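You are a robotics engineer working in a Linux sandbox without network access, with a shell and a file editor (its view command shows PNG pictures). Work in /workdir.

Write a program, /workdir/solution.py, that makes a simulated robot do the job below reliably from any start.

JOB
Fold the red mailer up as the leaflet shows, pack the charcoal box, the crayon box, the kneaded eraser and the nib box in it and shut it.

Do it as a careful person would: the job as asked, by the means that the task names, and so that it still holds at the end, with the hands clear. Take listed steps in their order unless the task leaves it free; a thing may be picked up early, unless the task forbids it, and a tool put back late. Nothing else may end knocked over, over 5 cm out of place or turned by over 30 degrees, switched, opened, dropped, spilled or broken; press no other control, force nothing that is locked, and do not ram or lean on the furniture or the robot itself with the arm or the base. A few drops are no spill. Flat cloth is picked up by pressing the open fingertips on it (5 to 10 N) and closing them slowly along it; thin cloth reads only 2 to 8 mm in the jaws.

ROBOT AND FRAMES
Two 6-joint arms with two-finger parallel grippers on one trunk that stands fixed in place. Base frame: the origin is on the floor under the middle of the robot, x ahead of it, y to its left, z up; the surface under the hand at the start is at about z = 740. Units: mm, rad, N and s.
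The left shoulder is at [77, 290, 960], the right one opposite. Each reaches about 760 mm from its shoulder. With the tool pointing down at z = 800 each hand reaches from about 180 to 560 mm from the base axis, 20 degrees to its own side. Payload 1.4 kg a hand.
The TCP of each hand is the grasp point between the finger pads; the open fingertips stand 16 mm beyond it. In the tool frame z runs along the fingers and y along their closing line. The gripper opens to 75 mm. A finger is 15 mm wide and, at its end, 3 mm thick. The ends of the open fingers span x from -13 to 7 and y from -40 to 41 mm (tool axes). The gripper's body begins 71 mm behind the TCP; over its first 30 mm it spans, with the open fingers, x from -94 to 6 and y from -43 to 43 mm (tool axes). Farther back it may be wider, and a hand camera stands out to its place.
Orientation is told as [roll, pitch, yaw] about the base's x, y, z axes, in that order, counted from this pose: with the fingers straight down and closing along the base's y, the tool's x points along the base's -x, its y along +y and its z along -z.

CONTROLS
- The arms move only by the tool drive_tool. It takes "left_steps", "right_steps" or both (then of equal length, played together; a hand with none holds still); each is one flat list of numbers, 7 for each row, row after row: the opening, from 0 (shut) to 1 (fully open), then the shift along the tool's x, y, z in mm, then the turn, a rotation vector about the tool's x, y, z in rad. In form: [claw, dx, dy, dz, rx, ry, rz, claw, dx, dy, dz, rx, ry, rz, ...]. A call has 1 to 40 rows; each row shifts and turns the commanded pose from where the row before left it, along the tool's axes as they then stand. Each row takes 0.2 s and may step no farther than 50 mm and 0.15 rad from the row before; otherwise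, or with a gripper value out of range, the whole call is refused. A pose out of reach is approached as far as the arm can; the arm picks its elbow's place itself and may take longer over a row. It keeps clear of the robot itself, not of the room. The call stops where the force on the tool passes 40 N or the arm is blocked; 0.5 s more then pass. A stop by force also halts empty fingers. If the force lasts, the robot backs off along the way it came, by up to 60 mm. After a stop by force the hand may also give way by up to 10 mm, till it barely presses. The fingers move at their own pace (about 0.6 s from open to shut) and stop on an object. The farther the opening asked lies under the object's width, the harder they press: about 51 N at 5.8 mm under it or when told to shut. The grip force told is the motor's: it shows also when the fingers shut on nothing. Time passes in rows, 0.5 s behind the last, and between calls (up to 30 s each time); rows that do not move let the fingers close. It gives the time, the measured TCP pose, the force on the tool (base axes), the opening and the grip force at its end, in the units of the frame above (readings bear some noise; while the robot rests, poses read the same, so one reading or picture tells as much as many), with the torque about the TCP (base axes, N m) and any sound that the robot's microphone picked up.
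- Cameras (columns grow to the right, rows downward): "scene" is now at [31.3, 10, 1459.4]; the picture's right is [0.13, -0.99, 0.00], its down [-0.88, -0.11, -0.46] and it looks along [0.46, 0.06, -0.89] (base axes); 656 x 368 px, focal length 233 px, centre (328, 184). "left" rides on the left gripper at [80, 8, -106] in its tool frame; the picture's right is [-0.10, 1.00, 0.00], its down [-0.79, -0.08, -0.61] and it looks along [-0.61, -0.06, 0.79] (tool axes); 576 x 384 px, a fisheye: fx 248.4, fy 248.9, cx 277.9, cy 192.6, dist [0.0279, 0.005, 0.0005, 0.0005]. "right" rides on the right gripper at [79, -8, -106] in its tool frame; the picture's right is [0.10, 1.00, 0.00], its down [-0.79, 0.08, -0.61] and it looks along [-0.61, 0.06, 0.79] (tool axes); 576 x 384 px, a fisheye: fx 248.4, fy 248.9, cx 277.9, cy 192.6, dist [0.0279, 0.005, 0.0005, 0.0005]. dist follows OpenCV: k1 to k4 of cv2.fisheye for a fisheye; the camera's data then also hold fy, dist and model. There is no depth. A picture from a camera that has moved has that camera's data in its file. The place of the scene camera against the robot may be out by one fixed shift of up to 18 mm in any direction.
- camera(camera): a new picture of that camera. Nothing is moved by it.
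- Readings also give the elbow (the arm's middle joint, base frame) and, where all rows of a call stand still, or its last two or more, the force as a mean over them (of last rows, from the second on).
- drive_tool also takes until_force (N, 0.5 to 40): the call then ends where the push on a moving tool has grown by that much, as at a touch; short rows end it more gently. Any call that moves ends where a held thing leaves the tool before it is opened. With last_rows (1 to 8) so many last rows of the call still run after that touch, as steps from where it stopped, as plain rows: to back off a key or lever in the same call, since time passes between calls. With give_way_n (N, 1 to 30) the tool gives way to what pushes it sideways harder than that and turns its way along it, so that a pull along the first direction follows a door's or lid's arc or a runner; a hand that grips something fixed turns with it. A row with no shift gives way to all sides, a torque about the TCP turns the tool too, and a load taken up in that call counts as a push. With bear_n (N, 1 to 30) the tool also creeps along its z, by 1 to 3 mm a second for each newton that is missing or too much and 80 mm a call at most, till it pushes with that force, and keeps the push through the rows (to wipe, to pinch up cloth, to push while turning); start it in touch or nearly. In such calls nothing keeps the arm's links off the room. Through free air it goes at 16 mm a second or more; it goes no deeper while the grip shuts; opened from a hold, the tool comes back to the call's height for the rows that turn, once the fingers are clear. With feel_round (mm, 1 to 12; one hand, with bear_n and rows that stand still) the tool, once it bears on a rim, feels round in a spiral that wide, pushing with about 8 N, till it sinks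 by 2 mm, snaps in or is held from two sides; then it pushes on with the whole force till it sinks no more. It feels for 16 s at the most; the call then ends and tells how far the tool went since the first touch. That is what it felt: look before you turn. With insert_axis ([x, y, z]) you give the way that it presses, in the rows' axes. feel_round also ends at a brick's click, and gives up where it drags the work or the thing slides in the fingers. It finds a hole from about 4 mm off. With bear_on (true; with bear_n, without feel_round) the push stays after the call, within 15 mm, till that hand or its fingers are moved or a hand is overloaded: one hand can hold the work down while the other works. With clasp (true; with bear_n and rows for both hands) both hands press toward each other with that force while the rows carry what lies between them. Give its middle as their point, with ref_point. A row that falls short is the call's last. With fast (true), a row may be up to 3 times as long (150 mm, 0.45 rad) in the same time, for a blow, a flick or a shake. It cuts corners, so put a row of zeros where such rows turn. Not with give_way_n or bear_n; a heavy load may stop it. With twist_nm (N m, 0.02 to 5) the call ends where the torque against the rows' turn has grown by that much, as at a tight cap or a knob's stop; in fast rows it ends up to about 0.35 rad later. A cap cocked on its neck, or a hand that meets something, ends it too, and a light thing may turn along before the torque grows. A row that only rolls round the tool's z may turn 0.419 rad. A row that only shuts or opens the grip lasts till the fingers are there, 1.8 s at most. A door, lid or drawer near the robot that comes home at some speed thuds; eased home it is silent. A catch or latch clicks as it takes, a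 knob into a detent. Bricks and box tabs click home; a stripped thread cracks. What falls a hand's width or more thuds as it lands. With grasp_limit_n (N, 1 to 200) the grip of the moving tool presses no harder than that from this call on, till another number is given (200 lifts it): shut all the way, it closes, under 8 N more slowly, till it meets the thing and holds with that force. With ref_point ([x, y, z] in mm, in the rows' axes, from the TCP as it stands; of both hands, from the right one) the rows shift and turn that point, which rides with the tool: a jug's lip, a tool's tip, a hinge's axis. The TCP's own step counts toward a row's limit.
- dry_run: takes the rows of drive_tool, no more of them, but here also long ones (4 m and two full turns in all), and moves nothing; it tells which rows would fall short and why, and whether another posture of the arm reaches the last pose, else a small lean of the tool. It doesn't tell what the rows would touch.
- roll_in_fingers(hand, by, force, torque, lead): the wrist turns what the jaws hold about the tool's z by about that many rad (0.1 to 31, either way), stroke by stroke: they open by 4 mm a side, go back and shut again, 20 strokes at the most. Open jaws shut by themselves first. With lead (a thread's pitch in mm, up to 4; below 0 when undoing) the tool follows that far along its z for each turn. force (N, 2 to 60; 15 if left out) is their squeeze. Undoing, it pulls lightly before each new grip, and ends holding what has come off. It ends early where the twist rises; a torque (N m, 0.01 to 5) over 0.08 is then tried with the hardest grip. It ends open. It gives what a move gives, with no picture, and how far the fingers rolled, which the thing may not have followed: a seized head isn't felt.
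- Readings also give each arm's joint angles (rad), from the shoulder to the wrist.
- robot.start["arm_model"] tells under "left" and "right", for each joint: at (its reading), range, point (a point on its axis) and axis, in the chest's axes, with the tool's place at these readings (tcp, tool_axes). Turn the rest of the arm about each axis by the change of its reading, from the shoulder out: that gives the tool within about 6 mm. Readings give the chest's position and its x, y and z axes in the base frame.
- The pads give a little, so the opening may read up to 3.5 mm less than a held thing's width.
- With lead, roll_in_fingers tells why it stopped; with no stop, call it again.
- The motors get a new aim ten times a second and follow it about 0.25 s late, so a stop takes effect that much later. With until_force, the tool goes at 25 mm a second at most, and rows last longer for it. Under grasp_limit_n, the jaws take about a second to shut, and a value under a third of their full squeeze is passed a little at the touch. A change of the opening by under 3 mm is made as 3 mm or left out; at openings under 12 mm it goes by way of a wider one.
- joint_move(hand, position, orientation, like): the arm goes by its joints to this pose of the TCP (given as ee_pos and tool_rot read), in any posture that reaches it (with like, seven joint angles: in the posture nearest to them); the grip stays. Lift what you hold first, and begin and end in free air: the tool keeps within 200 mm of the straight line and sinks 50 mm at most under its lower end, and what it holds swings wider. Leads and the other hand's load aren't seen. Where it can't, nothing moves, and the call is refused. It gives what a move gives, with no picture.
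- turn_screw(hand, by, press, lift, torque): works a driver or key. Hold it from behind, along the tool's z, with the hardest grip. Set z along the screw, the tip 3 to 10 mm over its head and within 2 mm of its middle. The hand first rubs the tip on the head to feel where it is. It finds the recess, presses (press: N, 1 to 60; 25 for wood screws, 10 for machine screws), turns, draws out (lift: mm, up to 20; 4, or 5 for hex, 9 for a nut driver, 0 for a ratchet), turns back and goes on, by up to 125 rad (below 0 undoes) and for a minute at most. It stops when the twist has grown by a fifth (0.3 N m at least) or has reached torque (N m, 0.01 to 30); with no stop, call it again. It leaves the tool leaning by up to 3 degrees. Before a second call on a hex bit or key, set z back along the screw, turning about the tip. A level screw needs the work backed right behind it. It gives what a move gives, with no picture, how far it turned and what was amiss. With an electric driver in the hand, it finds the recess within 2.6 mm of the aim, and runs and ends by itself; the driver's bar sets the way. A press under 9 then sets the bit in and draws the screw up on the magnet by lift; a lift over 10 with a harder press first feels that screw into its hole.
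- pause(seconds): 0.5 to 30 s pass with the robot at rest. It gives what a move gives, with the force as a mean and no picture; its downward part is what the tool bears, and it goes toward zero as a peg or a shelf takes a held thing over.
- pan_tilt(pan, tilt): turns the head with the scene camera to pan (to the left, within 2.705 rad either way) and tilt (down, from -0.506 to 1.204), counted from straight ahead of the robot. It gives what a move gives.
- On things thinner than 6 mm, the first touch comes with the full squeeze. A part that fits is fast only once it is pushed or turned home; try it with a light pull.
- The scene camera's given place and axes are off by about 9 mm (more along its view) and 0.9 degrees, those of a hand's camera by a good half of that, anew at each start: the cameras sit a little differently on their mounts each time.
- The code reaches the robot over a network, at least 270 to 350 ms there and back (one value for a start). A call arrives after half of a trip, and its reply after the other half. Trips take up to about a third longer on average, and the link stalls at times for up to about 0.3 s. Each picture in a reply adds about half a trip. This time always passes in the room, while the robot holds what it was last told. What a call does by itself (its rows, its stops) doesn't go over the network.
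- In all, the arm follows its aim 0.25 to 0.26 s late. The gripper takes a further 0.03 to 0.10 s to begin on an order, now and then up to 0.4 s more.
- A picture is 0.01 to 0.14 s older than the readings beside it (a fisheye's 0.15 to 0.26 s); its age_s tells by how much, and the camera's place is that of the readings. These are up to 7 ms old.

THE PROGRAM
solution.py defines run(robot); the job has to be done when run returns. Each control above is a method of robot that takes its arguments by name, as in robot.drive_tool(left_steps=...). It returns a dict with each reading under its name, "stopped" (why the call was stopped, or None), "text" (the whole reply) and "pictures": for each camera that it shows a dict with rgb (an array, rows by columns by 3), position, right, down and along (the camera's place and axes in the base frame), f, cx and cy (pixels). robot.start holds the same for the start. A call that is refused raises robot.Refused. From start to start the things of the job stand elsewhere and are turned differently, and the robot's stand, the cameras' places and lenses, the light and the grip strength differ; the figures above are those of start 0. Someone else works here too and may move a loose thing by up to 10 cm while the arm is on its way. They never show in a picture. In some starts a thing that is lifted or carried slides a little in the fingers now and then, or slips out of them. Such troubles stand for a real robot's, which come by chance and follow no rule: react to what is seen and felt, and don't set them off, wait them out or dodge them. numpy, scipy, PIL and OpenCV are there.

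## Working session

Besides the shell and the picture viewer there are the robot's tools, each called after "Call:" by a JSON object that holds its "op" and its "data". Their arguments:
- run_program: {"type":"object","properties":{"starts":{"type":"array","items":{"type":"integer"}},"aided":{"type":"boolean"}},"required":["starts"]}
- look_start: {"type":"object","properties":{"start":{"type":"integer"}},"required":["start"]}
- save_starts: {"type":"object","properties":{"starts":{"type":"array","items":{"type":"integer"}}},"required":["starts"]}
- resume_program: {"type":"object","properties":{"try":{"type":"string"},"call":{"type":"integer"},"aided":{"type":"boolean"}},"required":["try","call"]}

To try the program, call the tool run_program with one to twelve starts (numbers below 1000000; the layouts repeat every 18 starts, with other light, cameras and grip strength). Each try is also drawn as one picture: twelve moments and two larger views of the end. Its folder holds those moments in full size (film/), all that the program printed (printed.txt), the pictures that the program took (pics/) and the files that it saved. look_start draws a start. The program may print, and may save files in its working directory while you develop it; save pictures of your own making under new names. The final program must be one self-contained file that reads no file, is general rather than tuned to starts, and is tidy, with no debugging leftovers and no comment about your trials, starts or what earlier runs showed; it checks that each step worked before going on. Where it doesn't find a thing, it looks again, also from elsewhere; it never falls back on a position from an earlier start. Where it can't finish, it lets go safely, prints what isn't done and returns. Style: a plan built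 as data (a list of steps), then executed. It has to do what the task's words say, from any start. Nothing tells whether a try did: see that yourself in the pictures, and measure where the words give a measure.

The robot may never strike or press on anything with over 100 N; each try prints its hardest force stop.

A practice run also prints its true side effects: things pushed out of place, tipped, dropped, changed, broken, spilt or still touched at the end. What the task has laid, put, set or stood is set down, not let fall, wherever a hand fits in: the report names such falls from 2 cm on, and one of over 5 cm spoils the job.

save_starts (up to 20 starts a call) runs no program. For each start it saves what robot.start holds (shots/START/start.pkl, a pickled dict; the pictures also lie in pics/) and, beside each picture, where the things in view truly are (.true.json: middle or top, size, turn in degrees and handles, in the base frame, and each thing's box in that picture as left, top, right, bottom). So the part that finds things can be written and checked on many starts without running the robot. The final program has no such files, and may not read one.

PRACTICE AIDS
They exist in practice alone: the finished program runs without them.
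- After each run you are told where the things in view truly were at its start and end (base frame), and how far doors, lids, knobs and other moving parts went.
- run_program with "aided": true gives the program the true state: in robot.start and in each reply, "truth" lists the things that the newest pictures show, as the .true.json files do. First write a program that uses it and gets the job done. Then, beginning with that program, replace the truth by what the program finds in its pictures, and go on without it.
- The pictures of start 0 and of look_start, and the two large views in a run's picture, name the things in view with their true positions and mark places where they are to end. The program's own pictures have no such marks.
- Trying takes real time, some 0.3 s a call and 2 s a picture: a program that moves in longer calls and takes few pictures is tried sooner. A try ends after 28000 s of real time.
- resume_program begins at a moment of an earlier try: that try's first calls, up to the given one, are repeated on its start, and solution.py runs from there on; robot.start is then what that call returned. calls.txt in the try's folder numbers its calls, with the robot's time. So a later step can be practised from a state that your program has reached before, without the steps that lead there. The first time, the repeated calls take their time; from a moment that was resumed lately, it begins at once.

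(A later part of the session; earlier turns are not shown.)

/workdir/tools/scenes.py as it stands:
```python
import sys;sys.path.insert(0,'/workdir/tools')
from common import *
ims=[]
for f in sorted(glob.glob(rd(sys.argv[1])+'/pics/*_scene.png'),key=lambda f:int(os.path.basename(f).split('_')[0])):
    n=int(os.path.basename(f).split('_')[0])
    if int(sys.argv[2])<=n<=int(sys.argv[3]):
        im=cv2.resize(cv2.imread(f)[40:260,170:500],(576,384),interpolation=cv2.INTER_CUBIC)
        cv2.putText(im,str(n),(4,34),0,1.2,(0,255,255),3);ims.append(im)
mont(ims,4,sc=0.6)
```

View /workdir/pics/t.png

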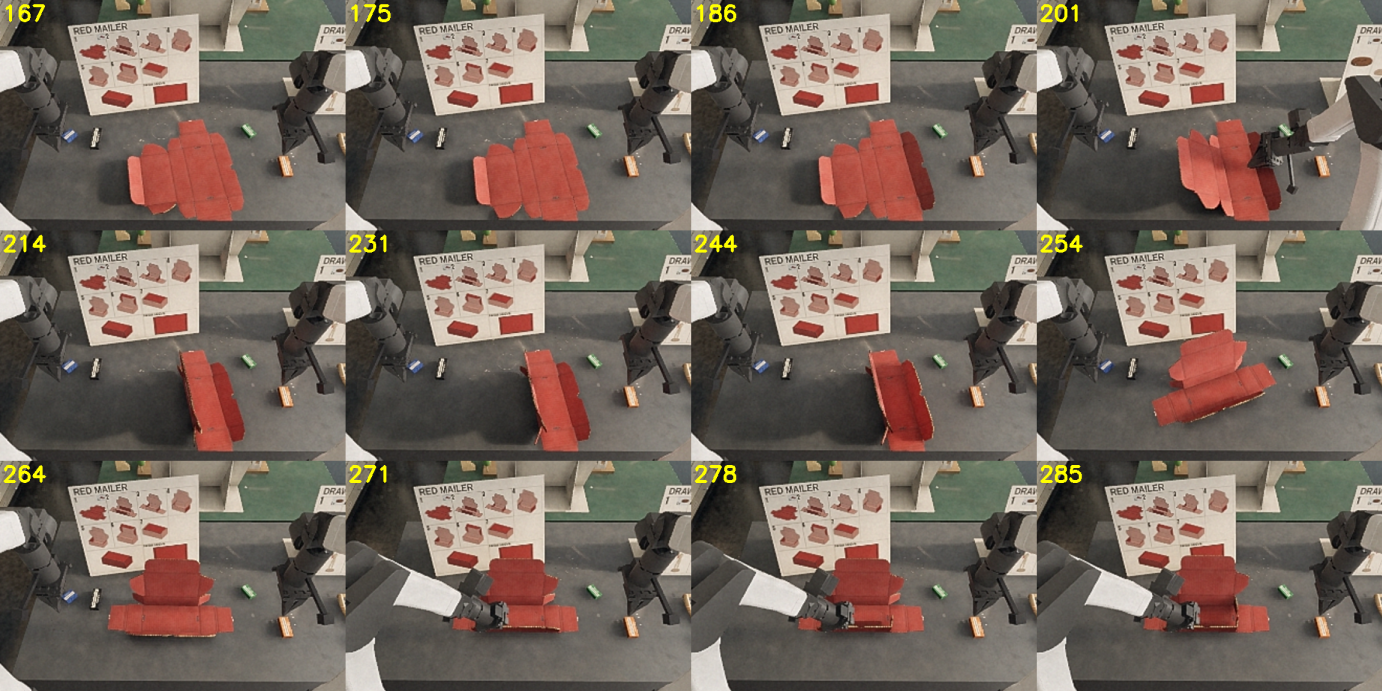

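Call:
{"op": "run_program", "data": {"starts": [91,92,93,94,95,96]}}

```text
start 91: the program ran to its end; ended at 1358 s after 455 calls; force stops 0; side effects: none; picture: runs/107_start91/film.png
truly, at the start (base frame, mm): red mailer middle [377.0, 3.0, 741.0], turned -87.0 degrees; charcoal box middle [542.0, 316.0, 748.0], turned -117.0 degrees; red mailer inside top [381.0, 3.0, 743.0], turned -87.0 degrees; crayon box middle [357.0, -305.0, 748.0], turned -44.0 degrees; kneaded eraser middle [378.0, 283.0, 748.0], turned 107.0 degrees; nib box middle [585.0, -254.0, 748.0], turned 97.0 degrees; red mailer right front ear middle [306.0, -118.0, 741.0], turned to -0.0 degrees (shut 90.0, open 0.0); red mailer left inner wall middle [368.0, 187.0, 741.0], turned to 0.0 degrees (shut 90.0, open 0.0); red mailer left wall top middle [370.0, 158.0, 741.0], turned to -0.0 degrees (shut 90.0, open 0.0); red mailer left outer wall middle [371.0, 128.0, 741.0], turned to -0.0 degrees (shut 90.0, open 0.0); red mailer right outer wall middle [383.0, -122.0, 741.0], turned to -0.0 degrees (shut 90.0, open 0.0); red mailer left front ear middle [295.0, 117.0, 741.0], turned to -0.0 degrees (shut 90.0, open 0.0); red mailer right wall top middle [384.0, -152.0, 741.0], turned to -0.0 degrees (shut 90.0, open 0.0); red mailer right inner wall middle [386.0, -180.0, 741.0], turned to 0.0 degrees (shut 90.0, open 0.0); red mailer left back ear middle [448.0, 124.0, 741.0], turned to 0.0 degrees (shut 90.0, open 0.0); red mailer front wall middle [299.0, -1.0, 741.0], turned to 0.0 degrees (shut 90.0, open 0.0)
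truly, at the end (base frame, mm): red mailer right wall top middle [398.0, -104.0, 794.0], turned to 91.9 degrees (shut 90.0, open 0.0); red mailer left wall top middle [410.0, 86.0, 794.0], turned to 94.9 degrees (shut 90.0, open 0.0); red mailer right outer wall middle [397.0, -108.0, 768.0], turned to 89.5 degrees (shut 90.0, open 0.0); red mailer right inner wall middle [398.0, -101.0, 769.0], turned to 87.4 degrees (shut 90.0, open 0.0); red mailer right lid wing middle [399.0, -97.0, 773.0], turned to 88.8 degrees (shut 90.0, open 0.0); red mailer left outer wall middle [410.0, 89.0, 768.0], turned to 89.5 degrees (shut 90.0, open 0.0); red mailer left inner wall middle [410.0, 82.0, 768.0], turned to 84.3 degrees (shut 90.0, open 0.0); red mailer left lid wing middle [410.0, 76.0, 773.0], turned to 93.7 degrees (shut 90.0, open 0.0); red mailer lid middle [404.0, -9.0, 792.0], turned to 91.2 degrees (shut 90.0, open 0.0); red mailer front wall middle [352.0, -6.0, 768.0], turned to 89.2 degrees (shut 90.0, open 0.0); red mailer tuck flap middle [355.0, -6.0, 767.0], turned to 88.3 degrees (shut 90.0, open 0.0); red mailer back wall middle [455.0, -13.0, 768.0], turned to 91.3 degrees (shut 90.0, open 0.0); straight arm middle [489.0, -621.0, 747.0], turned -84.0 degrees; bent leg middle [359.0, -683.0, 751.0], turned -95.0 degrees
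truly, parts that move: red mailer right front ear turns from 90 (shut) to 0 (open) degrees: -0 at the start, -0 to 143.8 on the way, 89.4 at the end; red mailer left inner wall turns from 90 (shut) to 0 (open) degrees: 0 at the start, 0 to 111.2 on the way, 84.3 at the end; red mailer left wall top turns from 90 (shut) to 0 (open) degrees: -0 at the start, -0 to 96.7 on the way, 94.9 at the end; red mailer left outer wall turns from 90 (shut) to 0 (open) degrees: -0 at the start, -0 to 90.5 on the way, 89.5 at the end; red mailer right outer wall turns from 90 (shut) to 0 (open) degrees: -0 at the start, -0 to 90.5 on the way, 89.5 at the end; red mailer left front ear turns from 90 (shut) to 0 (open) degrees: -0 at the start, -0 to 140.7 on the way, 89.4 at the end; red mailer right wall top turns from 90 (shut) to 0 (open) degrees: -0 at the start, -0 to 97.3 on the way, 91.9 at the end; red mailer right inner wall turns from 90 (shut) to 0 (open) degrees: 0 at the start, 0 to 111.6 on the way, 87.4 at the end
The mailer is folded, packed and shut.

start 92: the program ran to its end; ended at 1482 s after 499 calls; force stops 7, the hardest at 40 N; side effects: none; picture: runs/107_start92/film.png
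truly, at the start (base frame, mm): red mailer middle [465.0, 150.0, 741.0], turned -43.0 degrees; charcoal box middle [525.0, 444.0, 748.0], turned 3.0 degrees; red mailer inside top [468.0, 153.0, 743.0], turned -43.0 degrees; crayon box middle [671.0, -55.0, 748.0], turned 101.0 degrees; kneaded eraser middle [395.0, 415.0, 748.0], turned -29.0 degrees; nib box middle [432.0, -204.0, 748.0], turned -159.0 degrees; bent leg middle [409.0, -583.0, 751.0], turned -95.0 degrees; red mailer left inner wall middle [330.0, 275.0, 741.0], turned to -0.0 degrees (shut 90.0, open 0.0); red mailer left wall top middle [352.0, 255.0, 741.0], turned to -0.0 degrees (shut 90.0, open 0.0); red mailer left outer wall middle [373.0, 235.0, 741.0], turned to -0.0 degrees (shut 90.0, open 0.0); red mailer left front ear middle [327.0, 174.0, 741.0], turned to -0.0 degrees (shut 90.0, open 0.0); straight arm middle [539.0, -521.0, 747.0], turned -84.0 degrees; red mailer left back ear middle [431.0, 286.0, 741.0], turned to 0.0 degrees (shut 90.0, open 0.0); red mailer front wall middle [412.0, 93.0, 741.0], turned to 0.0 degrees (shut 90.0, open 0.0); red mailer left lid wing middle [493.0, 335.0, 741.0], turned to 0.0 degrees (shut 90.0, open 0.0); red mailer back wall middle [518.0, 207.0, 741.0], turned to -0.0 degrees (shut 90.0, open 0.0)
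truly, at the end (base frame, mm): red mailer right wall top middle [407.0, -102.0, 794.0], turned to 93.8 degrees (shut 90.0, open 0.0); red mailer left wall top middle [418.0, 88.0, 794.0], turned to 94.5 degrees (shut 90.0, open 0.0); red mailer right outer wall middle [407.0, -105.0, 768.0], turned to 89.5 degrees (shut 90.0, open 0.0); red mailer right inner wall middle [407.0, -98.0, 768.0], turned to 85.4 degrees (shut 90.0, open 0.0); red mailer right lid wing middle [408.0, -94.0, 773.0], turned to 88.8 degrees (shut 90.0, open 0.0); red mailer left outer wall middle [419.0, 91.0, 768.0], turned to 89.5 degrees (shut 90.0, open 0.0); red mailer left inner wall middle [418.0, 84.0, 768.0], turned to 84.7 degrees (shut 90.0, open 0.0); red mailer left lid wing middle [418.0, 78.0, 773.0], turned to 94.4 degrees (shut 90.0, open 0.0); red mailer lid middle [413.0, -7.0, 792.0], turned to 91.2 degrees (shut 90.0, open 0.0); bent leg middle [409.0, -583.0, 751.0], turned -95.0 degrees; red mailer front wall middle [361.0, -4.0, 768.0], turned to 89.1 degrees (shut 90.0, open 0.0); red mailer tuck flap middle [364.0, -4.0, 767.0], turned to 88.3 degrees (shut 90.0, open 0.0); straight arm middle [539.0, -521.0, 747.0], turned -84.0 degrees; red mailer back wall middle [463.0, -10.0, 768.0], turned to 91.3 degrees (shut 90.0, open 0.0)
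truly, parts that move: red mailer left inner wall turns from 90 (shut) to 0 (open) degrees: -0 at the start, -0 to 110.7 on the way, 84.7 at the end; red mailer left wall top turns from 90 (shut) to 0 (open) degrees: -0 at the start, -0.1 to 97 on the way, 94.5 at the end; red mailer left outer wall turns from 90 (shut) to 0 (open) degrees: -0 at the start, -0.2 to 90.5 on the way, 89.5 at the end; red mailer left front ear turns from 90 (shut) to 0 (open) degrees: -0 at the start, -0 to 147.2 on the way, 89.4 at the end; red mailer left back ear turns from 90 (shut) to 0 (open) degrees: 0 at the start, -49.9 to 144 on the way, 89.4 at the end; red mailer front wall turns from 90 (shut) to 0 (open) degrees: 0 at the start, 0 to 95.7 on the way, 89.1 at the end; red mailer left lid wing turns from 90 (shut) to 0 (open) degrees: 0 at the start, 0 to 163.1 on the way, 94.4 at the end; red mailer back wall turns from 90 (shut) to 0 (open) degrees: -0 at the start, -0.2 to 152.2 on the way, 91.3 at the end
raise the back wall: a move was cut short: stopped in row 7 (right hand): the force on the tool passed its limit at 40 N (the readings are from after the stop); the commanded pose is now the measured one
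raise the back wall: a move was cut short: stopped in row 7 (right hand): the force on the tool passed its limit at 40 N (the readings are from after the stop); the commanded pose is now the measured one
pack the kneaded eraser: the kneaded eraser is not seen where it was
The mailer is folded, packed and shut.

start 93: the program ran to its end; ended at 1452 s after 463 calls; force stops 0; side effects: none; picture: runs/107_start93/film.png
truly, at the start (base frame, mm): red mailer middle [354.0, -79.0, 741.0], turned -129.0 degrees; charcoal box middle [334.0, 308.0, 748.0], turned 150.0 degrees; red mailer inside top [358.0, -82.0, 743.0], turned -129.0 degrees; crayon box middle [348.0, -361.0, 748.0], turned 146.0 degrees; kneaded eraser middle [543.0, 112.0, 748.0], turned -139.0 degrees; nib box middle [482.0, -359.0, 748.0], turned 24.0 degrees; red mailer right lid wing middle [410.0, -259.0, 741.0], turned to 0.0 degrees (shut 90.0, open 0.0); red mailer right back ear middle [341.0, -219.0, 741.0], turned to 0.0 degrees (shut 90.0, open 0.0); red mailer front wall middle [294.0, -31.0, 741.0], turned to 0.0 degrees (shut 90.0, open 0.0); red mailer right wall top middle [258.0, -200.0, 741.0], turned to -0.0 degrees (shut 90.0, open 0.0); red mailer right outer wall middle [277.0, -177.0, 741.0], turned to -0.0 degrees (shut 90.0, open 0.0); red mailer left front ear middle [368.0, 60.0, 741.0], turned to -0.0 degrees (shut 90.0, open 0.0); red mailer right inner wall middle [240.0, -223.0, 741.0], turned to -0.0 degrees (shut 90.0, open 0.0); red mailer lid middle [475.0, -175.0, 741.0], turned to -0.0 degrees (shut 90.0, open 0.0); red mailer back wall middle [416.0, -128.0, 741.0], turned to -0.0 degrees (shut 90.0, open 0.0); red mailer tuck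 flap middle [532.0, -221.0, 741.0], turned to -0.0 degrees (shut 90.0, open 0.0)
truly, at the end (base frame, mm): red mailer right wall top middle [405.0, -100.0, 794.0], turned to 94.6 degrees (shut 90.0, open 0.0); red mailer left wall top middle [411.0, 91.0, 794.0], turned to 94.8 degrees (shut 90.0, open 0.0); red mailer right outer wall middle [405.0, -103.0, 768.0], turned to 89.5 degrees (shut 90.0, open 0.0); red mailer right inner wall middle [406.0, -96.0, 768.0], turned to 84.6 degrees (shut 90.0, open 0.0); red mailer left outer wall middle [411.0, 94.0, 768.0], turned to 89.5 degrees (shut 90.0, open 0.0); red mailer right lid wing middle [406.0, -91.0, 773.0], turned to 90.2 degrees (shut 90.0, open 0.0); red mailer left inner wall middle [410.0, 87.0, 768.0], turned to 84.4 degrees (shut 90.0, open 0.0); red mailer left lid wing middle [411.0, 81.0, 773.0], turned to 94.0 degrees (shut 90.0, open 0.0); red mailer lid middle [408.0, -5.0, 792.0], turned to 91.3 degrees (shut 90.0, open 0.0); red mailer front wall middle [356.0, -3.0, 768.0], turned to 89.2 degrees (shut 90.0, open 0.0); red mailer back wall middle [459.0, -6.0, 768.0], turned to 91.2 degrees (shut 90.0, open 0.0); straight arm middle [439.0, -671.0, 747.0], turned -84.0 degrees
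truly, parts that move: red mailer right lid wing turns from 90 (shut) to 0 (open) degrees: 0 at the start, 0 to 155.9 on the way, 90.2 at the end; red mailer right back ear turns from 90 (shut) to 0 (open) degrees: 0 at the start, -27.9 to 141.4 on the way, 89.4 at the end; red mailer front wall turns from 90 (shut) to 0 (open) degrees: 0 at the start, -1.3 to 94.3 on the way, 89.2 at the end; red mailer right wall top turns from 90 (shut) to 0 (open) degrees: -0 at the start, -0 to 94.7 on the way, 94.6 at the end; red mailer right outer wall turns from 90 (shut) to 0 (open) degrees: -0 at the start, -0 to 90.5 on the way, 89.5 at the end; red mailer left front ear turns from 90 (shut) to 0 (open) degrees: -0 at the start, -0 to 144.4 on the way, 89.4 at the end; red mailer right inner wall turns from 90 (shut) to 0 (open) degrees: -0 at the start, -0 to 111.1 on the way, 84.6 at the end; red mailer lid turns from 90 (shut) to 0 (open) degrees: -0 at the start, -62.9 to 91.4 on the way, 91.3 at the end
The mailer is folded, packed and shut.

start 94: the program ran to its end; ended at 445 s after 201 calls; force stops 0; side effects: none; picture: runs/107_start94/film.png
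truly, at the start (base frame, mm): red mailer middle [486.0, -78.0, 741.0], turned 139.0 degrees; charcoal box middle [588.0, 147.0, 748.0], turned -32.0 degrees; red mailer inside top [484.0, -81.0, 743.0], turned 139.0 degrees; crayon box middle [408.0, -434.0, 748.0], turned -154.0 degrees; kneaded eraser middle [657.0, 52.0, 748.0], turned -87.0 degrees; nib box middle [548.0, -340.0, 748.0], turned 42.0 degrees; red mailer tuck flap middle [339.0, -250.0, 741.0], turned to -0.0 degrees (shut 90.0, open 0.0); red mailer lid middle [386.0, -195.0, 741.0], turned to -0.0 degrees (shut 90.0, open 0.0); red mailer right lid wing middle [305.0, -127.0, 741.0], turned to 0.0 degrees (shut 90.0, open 0.0); red mailer back wall middle [436.0, -137.0, 741.0], turned to -0.0 degrees (shut 90.0, open 0.0); red mailer left lid wing middle [466.0, -265.0, 741.0], turned to 0.0 degrees (shut 90.0, open 0.0); red mailer right back ear middle [347.0, -60.0, 741.0], turned to 0.0 degrees (shut 90.0, open 0.0); red mailer left back ear middle [526.0, -212.0, 741.0], turned to 0.0 degrees (shut 90.0, open 0.0); red mailer right outer wall middle [391.0, 4.0, 741.0], turned to -0.0 degrees (shut 90.0, open 0.0); red mailer right wall top middle [369.0, 23.0, 741.0], turned to -0.0 degrees (shut 90.0, open 0.0); red mailer left outer wall middle [581.0, -159.0, 741.0], turned to -0.0 degrees (shut 90.0, open 0.0)
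truly, at the end (base frame, mm): red mailer middle [486.0, -78.0, 741.0], turned 139.0 degrees; charcoal box middle [602.0, 229.0, 748.0], turned 2.0 degrees; red mailer inside top [484.0, -81.0, 743.0], turned 139.0 degrees; crayon box middle [408.0, -434.0, 748.0], turned -154.0 degrees; kneaded eraser middle [684.0, 3.0, 748.0], turned -84.0 degrees; nib box middle [540.0, -355.0, 748.0], turned 30.0 degrees; red mailer tuck flap middle [339.0, -250.0, 741.0], turned to -0.0 degrees (shut 90.0, open 0.0); red mailer lid middle [386.0, -195.0, 741.0], turned to -0.0 degrees (shut 90.0, open 0.0); red mailer left lid wing middle [466.0, -265.0, 741.0], turned to 0.0 degrees (shut 90.0, open 0.0); red mailer right lid wing middle [305.0, -127.0, 741.0], turned to 0.0 degrees (shut 90.0, open 0.0); red mailer back wall middle [436.0, -137.0, 741.0], turned to -0.0 degrees (shut 90.0, open 0.0); red mailer left back ear middle [526.0, -212.0, 741.0], turned to 0.0 degrees (shut 90.0, open 0.0); red mailer right back ear middle [347.0, -60.0, 741.0], turned to 0.0 degrees (shut 90.0, open 0.0); red mailer right inner wall middle [347.0, 42.0, 741.0], turned to -0.0 degrees (shut 90.0, open 0.0); red mailer right front ear middle [447.0, 57.0, 741.0], turned to -0.0 degrees (shut 90.0, open 0.0); red mailer left outer wall middle [581.0, -159.0, 741.0], turned to -0.0 degrees (shut 90.0, open 0.0)
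truly, parts that move: red mailer tuck flap turns from 90 (shut) to 0 (open) degrees: -0 at the start, -0 to -0 on the way, -0 at the end; red mailer lid turns from 90 (shut) to 0 (open) degrees: -0 at the start, -0 to -0 on the way, -0 at the end; red mailer right lid wing turns from 90 (shut) to 0 (open) degrees: 0 at the start, 0 to 0 on the way, 0 at the end; red mailer back wall turns from 90 (shut) to 0 (open) degrees: -0 at the start, -0 to -0 on the way, -0 at the end; red mailer left lid wing turns from 90 (shut) to 0 (open) degrees: 0 at the start, 0 to 0 on the way, 0 at the end; red mailer right back ear turns from 90 (shut) to 0 (open) degrees: 0 at the start, 0 to 0 on the way, 0 at the end; red mailer left back ear turns from 90 (shut) to 0 (open) degrees: 0 at the start, 0 to 0 on the way, 0 at the end; red mailer right outer wall turns from 90 (shut) to 0 (open) degrees: -0 at the start, -0 to -0 on the way, -0 at the end
make room: the kneaded eraser is not seen where it was
make room: it lies out of reach
make room: it lies out of reach
make room: it lies out of reach
make room: it lies out of reach
make room: it lies out of reach
make room: it lies out of reach
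make room: it lies out of reach
make room: it lies out of reach
make room: it lies out of reach
make room: it lies out of reach
make room: it lies out of reach
Not done: make room; slide the mailer round; press the left wing flat; press the right wing flat; lift the front wall's edge; lift the lid's edge; raise the back wall; raise the front wall; turn the front wall to the robot; fold the right front ear in; fold the right back ear in; fold the left front ear in; fold the left back ear in; roll the first side wall in; roll the second side wall in; fold the lid's tuck flap; fold the lid's right wing; fold the lid's left wing; pack the kneaded eraser; pack the nib box; pack the charcoal box; pack the crayon box; shut the lid

start 95: the program ran to its end; ended at 1305 s after 440 calls; force stops 0; side effects: none; picture: runs/107_start95/film.png
truly, at the start (base frame, mm): red mailer middle [476.0, 15.0, 741.0], turned -107.0 degrees; charcoal box middle [467.0, 413.0, 748.0], turned -40.0 degrees; red mailer inside top [480.0, 13.0, 743.0], turned -107.0 degrees; crayon box middle [429.0, -323.0, 748.0], turned 6.0 degrees; kneaded eraser middle [482.0, 292.0, 748.0], turned -120.0 degrees; nib box middle [541.0, -182.0, 748.0], turned -127.0 degrees; red mailer right front ear middle [369.0, -75.0, 741.0], turned to -0.0 degrees (shut 90.0, open 0.0); red mailer right wall top middle [431.0, -134.0, 741.0], turned to -0.0 degrees (shut 90.0, open 0.0); red mailer right inner wall middle [422.0, -161.0, 741.0], turned to -0.0 degrees (shut 90.0, open 0.0); red mailer right outer wall middle [440.0, -105.0, 741.0], turned to -0.0 degrees (shut 90.0, open 0.0); red mailer front wall middle [402.0, 37.0, 741.0], turned to 0.0 degrees (shut 90.0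, open 0.0); red mailer right back ear middle [515.0, -120.0, 741.0], turned to 0.0 degrees (shut 90.0, open 0.0); red mailer back wall middle [551.0, -8.0, 741.0], turned to 0.0 degrees (shut 90.0, open 0.0); red mailer right lid wing middle [594.0, -132.0, 741.0], turned to 0.0 degrees (shut 90.0, open 0.0); red mailer left front ear middle [437.0, 149.0, 742.0], turned to -0.0 degrees (shut 90.0, open 0.0); red mailer left outer wall middle [513.0, 134.0, 741.0], turned to -0.0 degrees (shut 90.0, open 0.0)
truly, at the end (base frame, mm): red mailer right wall top middle [416.0, -103.0, 794.0], turned to 94.6 degrees (shut 90.0, open 0.0); red mailer right outer wall middle [415.0, -106.0, 768.0], turned to 89.5 degrees (shut 90.0, open 0.0); red mailer left wall top middle [420.0, 87.0, 794.0], turned to 94.7 degrees (shut 90.0, open 0.0); red mailer right inner wall middle [416.0, -99.0, 768.0], turned to 84.6 degrees (shut 90.0, open 0.0); red mailer right lid wing middle [416.0, -94.0, 773.0], turned to 91.3 degrees (shut 90.0, open 0.0); red mailer left outer wall middle [420.0, 91.0, 768.0], turned to 89.5 degrees (shut 90.0, open 0.0); red mailer left inner wall middle [420.0, 84.0, 768.0], turned to 84.5 degrees (shut 90.0, open 0.0); red mailer left lid wing middle [420.0, 78.0, 773.0], turned to 94.8 degrees (shut 90.0, open 0.0); red mailer lid middle [418.0, -8.0, 792.0], turned to 91.3 degrees (shut 90.0, open 0.0); red mailer front wall middle [366.0, -7.0, 768.0], turned to 89.2 degrees (shut 90.0, open 0.0); red mailer back wall middle [469.0, -9.0, 768.0], turned to 91.3 degrees (shut 90.0, open 0.0); straight arm middle [539.0, -621.0, 747.0], turned -84.0 degrees; bent leg middle [409.0, -683.0, 751.0], turned -95.0 degrees
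truly, parts that move: red mailer right front ear turns from 90 (shut) to 0 (open) degrees: -0 at the start, -0 to 144.1 on the way, 89.4 at the end; red mailer right wall top turns from 90 (shut) to 0 (open) degrees: -0 at the start, -0 to 95 on the way, 94.6 at the end; red mailer right inner wall turns from 90 (shut) to 0 (open) degrees: -0 at the start, -0 to 111 on the way, 84.6 at the end; red mailer right outer wall turns from 90 (shut) to 0 (open) degrees: -0 at the start, -0 to 90.5 on the way, 89.5 at the end; red mailer front wall turns from 90 (shut) to 0 (open) degrees: 0 at the start, 0 to 96.4 on the way, 89.2 at the end; red mailer right back ear turns from 90 (shut) to 0 (open) degrees: 0 at the start, -26.5 to 138.4 on the way, 89.4 at the end; red mailer back wall turns from 90 (shut) to 0 (open) degrees: 0 at the start, 0 to 145.7 on the way, 91.3 at the end; red mailer right lid wing turns from 90 (shut) to 0 (open) degrees: 0 at the start, 0 to 158 on the way, 91.3 at the end
The mailer is folded, packed and shut.

start 96: the program ran to its end; ended at 1579 s after 543 calls; force stops 4, the hardest at 40 N; side effects: none; picture: runs/107_start96/film.png
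truly, at the start (base frame, mm): red mailer middle [442.0, -68.0, 741.0], turned 85.0 degrees; charcoal box middle [572.0, 246.0, 748.0], turned -21.0 degrees; red mailer inside top [438.0, -68.0, 743.0], turned 85.0 degrees; crayon box middle [498.0, -438.0, 748.0], turned 165.0 degrees; kneaded eraser middle [582.0, 108.0, 748.0], turned 13.0 degrees; nib box middle [353.0, -383.0, 748.0], turned 92.0 degrees; red mailer left back ear middle [355.0, -178.0, 741.0], turned to 0.0 degrees (shut 90.0, open 0.0); red mailer left lid wing middle [278.0, -159.0, 741.0], turned to 0.0 degrees (shut 90.0, open 0.0); red mailer left inner wall middle [425.0, -251.0, 741.0], turned to 0.0 degrees (shut 90.0, open 0.0); red mailer left wall top middle [428.0, -222.0, 741.0], turned to -0.0 degrees (shut 90.0, open 0.0); red mailer left outer wall middle [430.0, -193.0, 741.0], turned to -0.0 degrees (shut 90.0, open 0.0); red mailer back wall middle [364.0, -61.0, 741.0], turned to -0.0 degrees (shut 90.0, open 0.0); red mailer lid middle [288.0, -54.0, 741.0], turned to -0.0 degrees (shut 90.0, open 0.0); red mailer left front ear middle [507.0, -192.0, 741.0], turned to -0.0 degrees (shut 90.0, open 0.0); red mailer tuck flap middle [216.0, -47.0, 741.0], turned to -0.0 degrees (shut 90.0, open 0.0); red mailer front wall middle [519.0, -75.0, 741.0], turned to 0.0 degrees (shut 90.0, open 0.0)
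truly, at the end (base frame, mm): red mailer left wall top middle [409.0, 93.0, 794.0], turned to 94.9 degrees (shut 90.0, open 0.0); red mailer left outer wall middle [407.0, 97.0, 768.0], turned to 89.5 degrees (shut 90.0, open 0.0); red mailer left lid wing middle [412.0, 84.0, 777.0], turned to 94.3 degrees (shut 90.0, open 0.0); red mailer right wall top middle [477.0, -84.0, 794.0], turned to 93.9 degrees (shut 90.0, open 0.0); red mailer right outer wall middle [478.0, -87.0, 768.0], turned to 89.5 degrees (shut 90.0, open 0.0); red mailer right lid wing middle [474.0, -77.0, 777.0], turned to 89.4 degrees (shut 90.0, open 0.0); red mailer tuck flap middle [398.0, -13.0, 775.0], turned to 91.6 degrees (shut 90.0, open 0.0); red mailer front wall middle [395.0, -14.0, 768.0], turned to 90.3 degrees (shut 90.0, open 0.0); red mailer lid middle [444.0, 5.0, 796.0], turned to 87.9 degrees (shut 90.0, open 0.0); red mailer back wall middle [491.0, 23.0, 768.0], turned to 90.2 degrees (shut 90.0, open 0.0)
truly, parts that move: red mailer left back ear turns from 90 (shut) to 0 (open) degrees: 0 at the start, -28.3 to 145.5 on the way, 89.4 at the end; red mailer left lid wing turns from 90 (shut) to 0 (open) degrees: 0 at the start, 0 to 162.9 on the way, 94.3 at the end; red mailer left inner wall turns from 90 (shut) to 0 (open) degrees: 0 at the start, 0 to 111.5 on the way, 84.3 at the end; red mailer left wall top turns from 90 (shut) to 0 (open) degrees: -0 at the start, -0.1 to 98.1 on the way, 94.9 at the end; red mailer left outer wall turns from 90 (shut) to 0 (open) degrees: -0 at the start, -0 to 90.5 on the way, 89.5 at the end; red mailer back wall turns from 90 (shut) to 0 (open) degrees: -0 at the start, -0 to 146.9 on the way, 90.2 at the end; red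 mailer lid turns from 90 (shut) to 0 (open) degrees: -0 at the start, -60.8 to 91.2 on the way, 87.9 at the end; red mailer left front ear turns from 90 (shut) to 0 (open) degrees: -0 at the start, -0 to 143 on the way, 89.4 at the end
roll the first side wall in: a move was cut short: stopped in row 4 (right hand): the force on the tool passed its limit at 40 N (the readings are from after the stop); the commanded pose is now the measured one
shut the lid: a move was cut short: stopped in row 4 (right hand): the force on the tool passed its limit at 40 N (the readings are from after the stop); the commanded pose is now the measured one
shut the lid: the right hand cannot reach far enough
shut the lid: the left hand cannot reach far enough
shut the lid: the left hand cannot reach far enough
shut the lid: the left hand cannot reach far enough
shut the lid: the left hand cannot reach far enough
shut the lid: the left hand cannot reach far enough
shut the lid: the left hand cannot reach far enough
Not done: shut the lid
```

```bash
cd /workdir && ls runs/107_start96/pics/*.png | sed 's/.*\///; s/.png//' | tail -52 | tr '\n' ' '; echo; tail -125 runs/107_start96/calls.txt | head -75 | awk '{printf "%s:%s:%s ", $1,$2,substr($4,1,3)}'; python tools/scenes.py 107/96 440 545
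```

```text
372_left 382_scene 383_left 390_scene 391_left 392_right 394_left 406_scene 407_left 408_right 410_right 422_scene 423_left 424_right 426_left 438_scene 439_left 440_right 442_right 454_scene 455_left 456_right 474_scene 475_left 476_right 488_scene 489_left 490_right 502_scene 503_left 504_right 516_scene 517_left 518_right 525_scene 526_left 527_right 534_scene 535_left 536_right 543_scene 544_left 545_right 552_scene 553_left 554_right 561_scene 562_left 563_right 570_scene 571_left 572_right 
419:1215.5:cam 420:1216.0:cam 421:1216.6:cam 422:1221.7:dri 423:1225.1:dri 424:1231.1:dri 425:1232.8:dri 426:1238.7:dri 427:1243.8:dri 428:1246.1:dri 429:1248.7:dri 430:1251.2:dri 431:1252.7:dri 432:1254.5:dri 433:1257.4:dri 434:1261.4:dri 435:1262.5:joi 436:1265.2:dri 437:1270.0:dri 438:1271.1:joi 439:1271.5:cam 440:1272.1:cam 441:1272.6:cam 442:1281.1:dri 443:1284.5:dri 444:1290.4:dri 445:1292.7:dri 446:1299.5:dri 447:1307.7:dri 448:1313.9:dri 449:1316.9:dri 450:1322.2:dri 451:1323.3:joi 452:1324.3:joi 453:1324.7:cam 454:1325.3:cam 455:1325.8:cam 456:1334.4:dri 457:1337.9:dri 458:1343.8:dri 459:1346.0:dri 460:1352.8:dri 461:1361.2:dri 462:1367.4:dri 463:1370.5:dri 464:1376.2:dri 465:1377.2:joi 466:1378.3:joi 467:1378.7:cam 468:1379.4:cam 469:1379.9:cam 470:1388.5:dri 471:1391.8:dri 472:1398.6:dri 473:1400.9:dri 474:1407.8:dri 475:1411.9:dri 476:1415.8:dri 477:1416.9:joi 478:1420.5:dri 479:1426.0:dri 480:1427.0:joi 481:1427.4:cam 482:1428.0:cam 483:1428.5:cam 484:1445.2:dri 485:1447.7:dri 486:1448.7:joi 487:1451.8:dri 488:1454.3:dri 489:1455.5:joi 490:1455.8:cam 491:1456.4:cam 492:1456.9:cam 493:1464.2:dri 
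```

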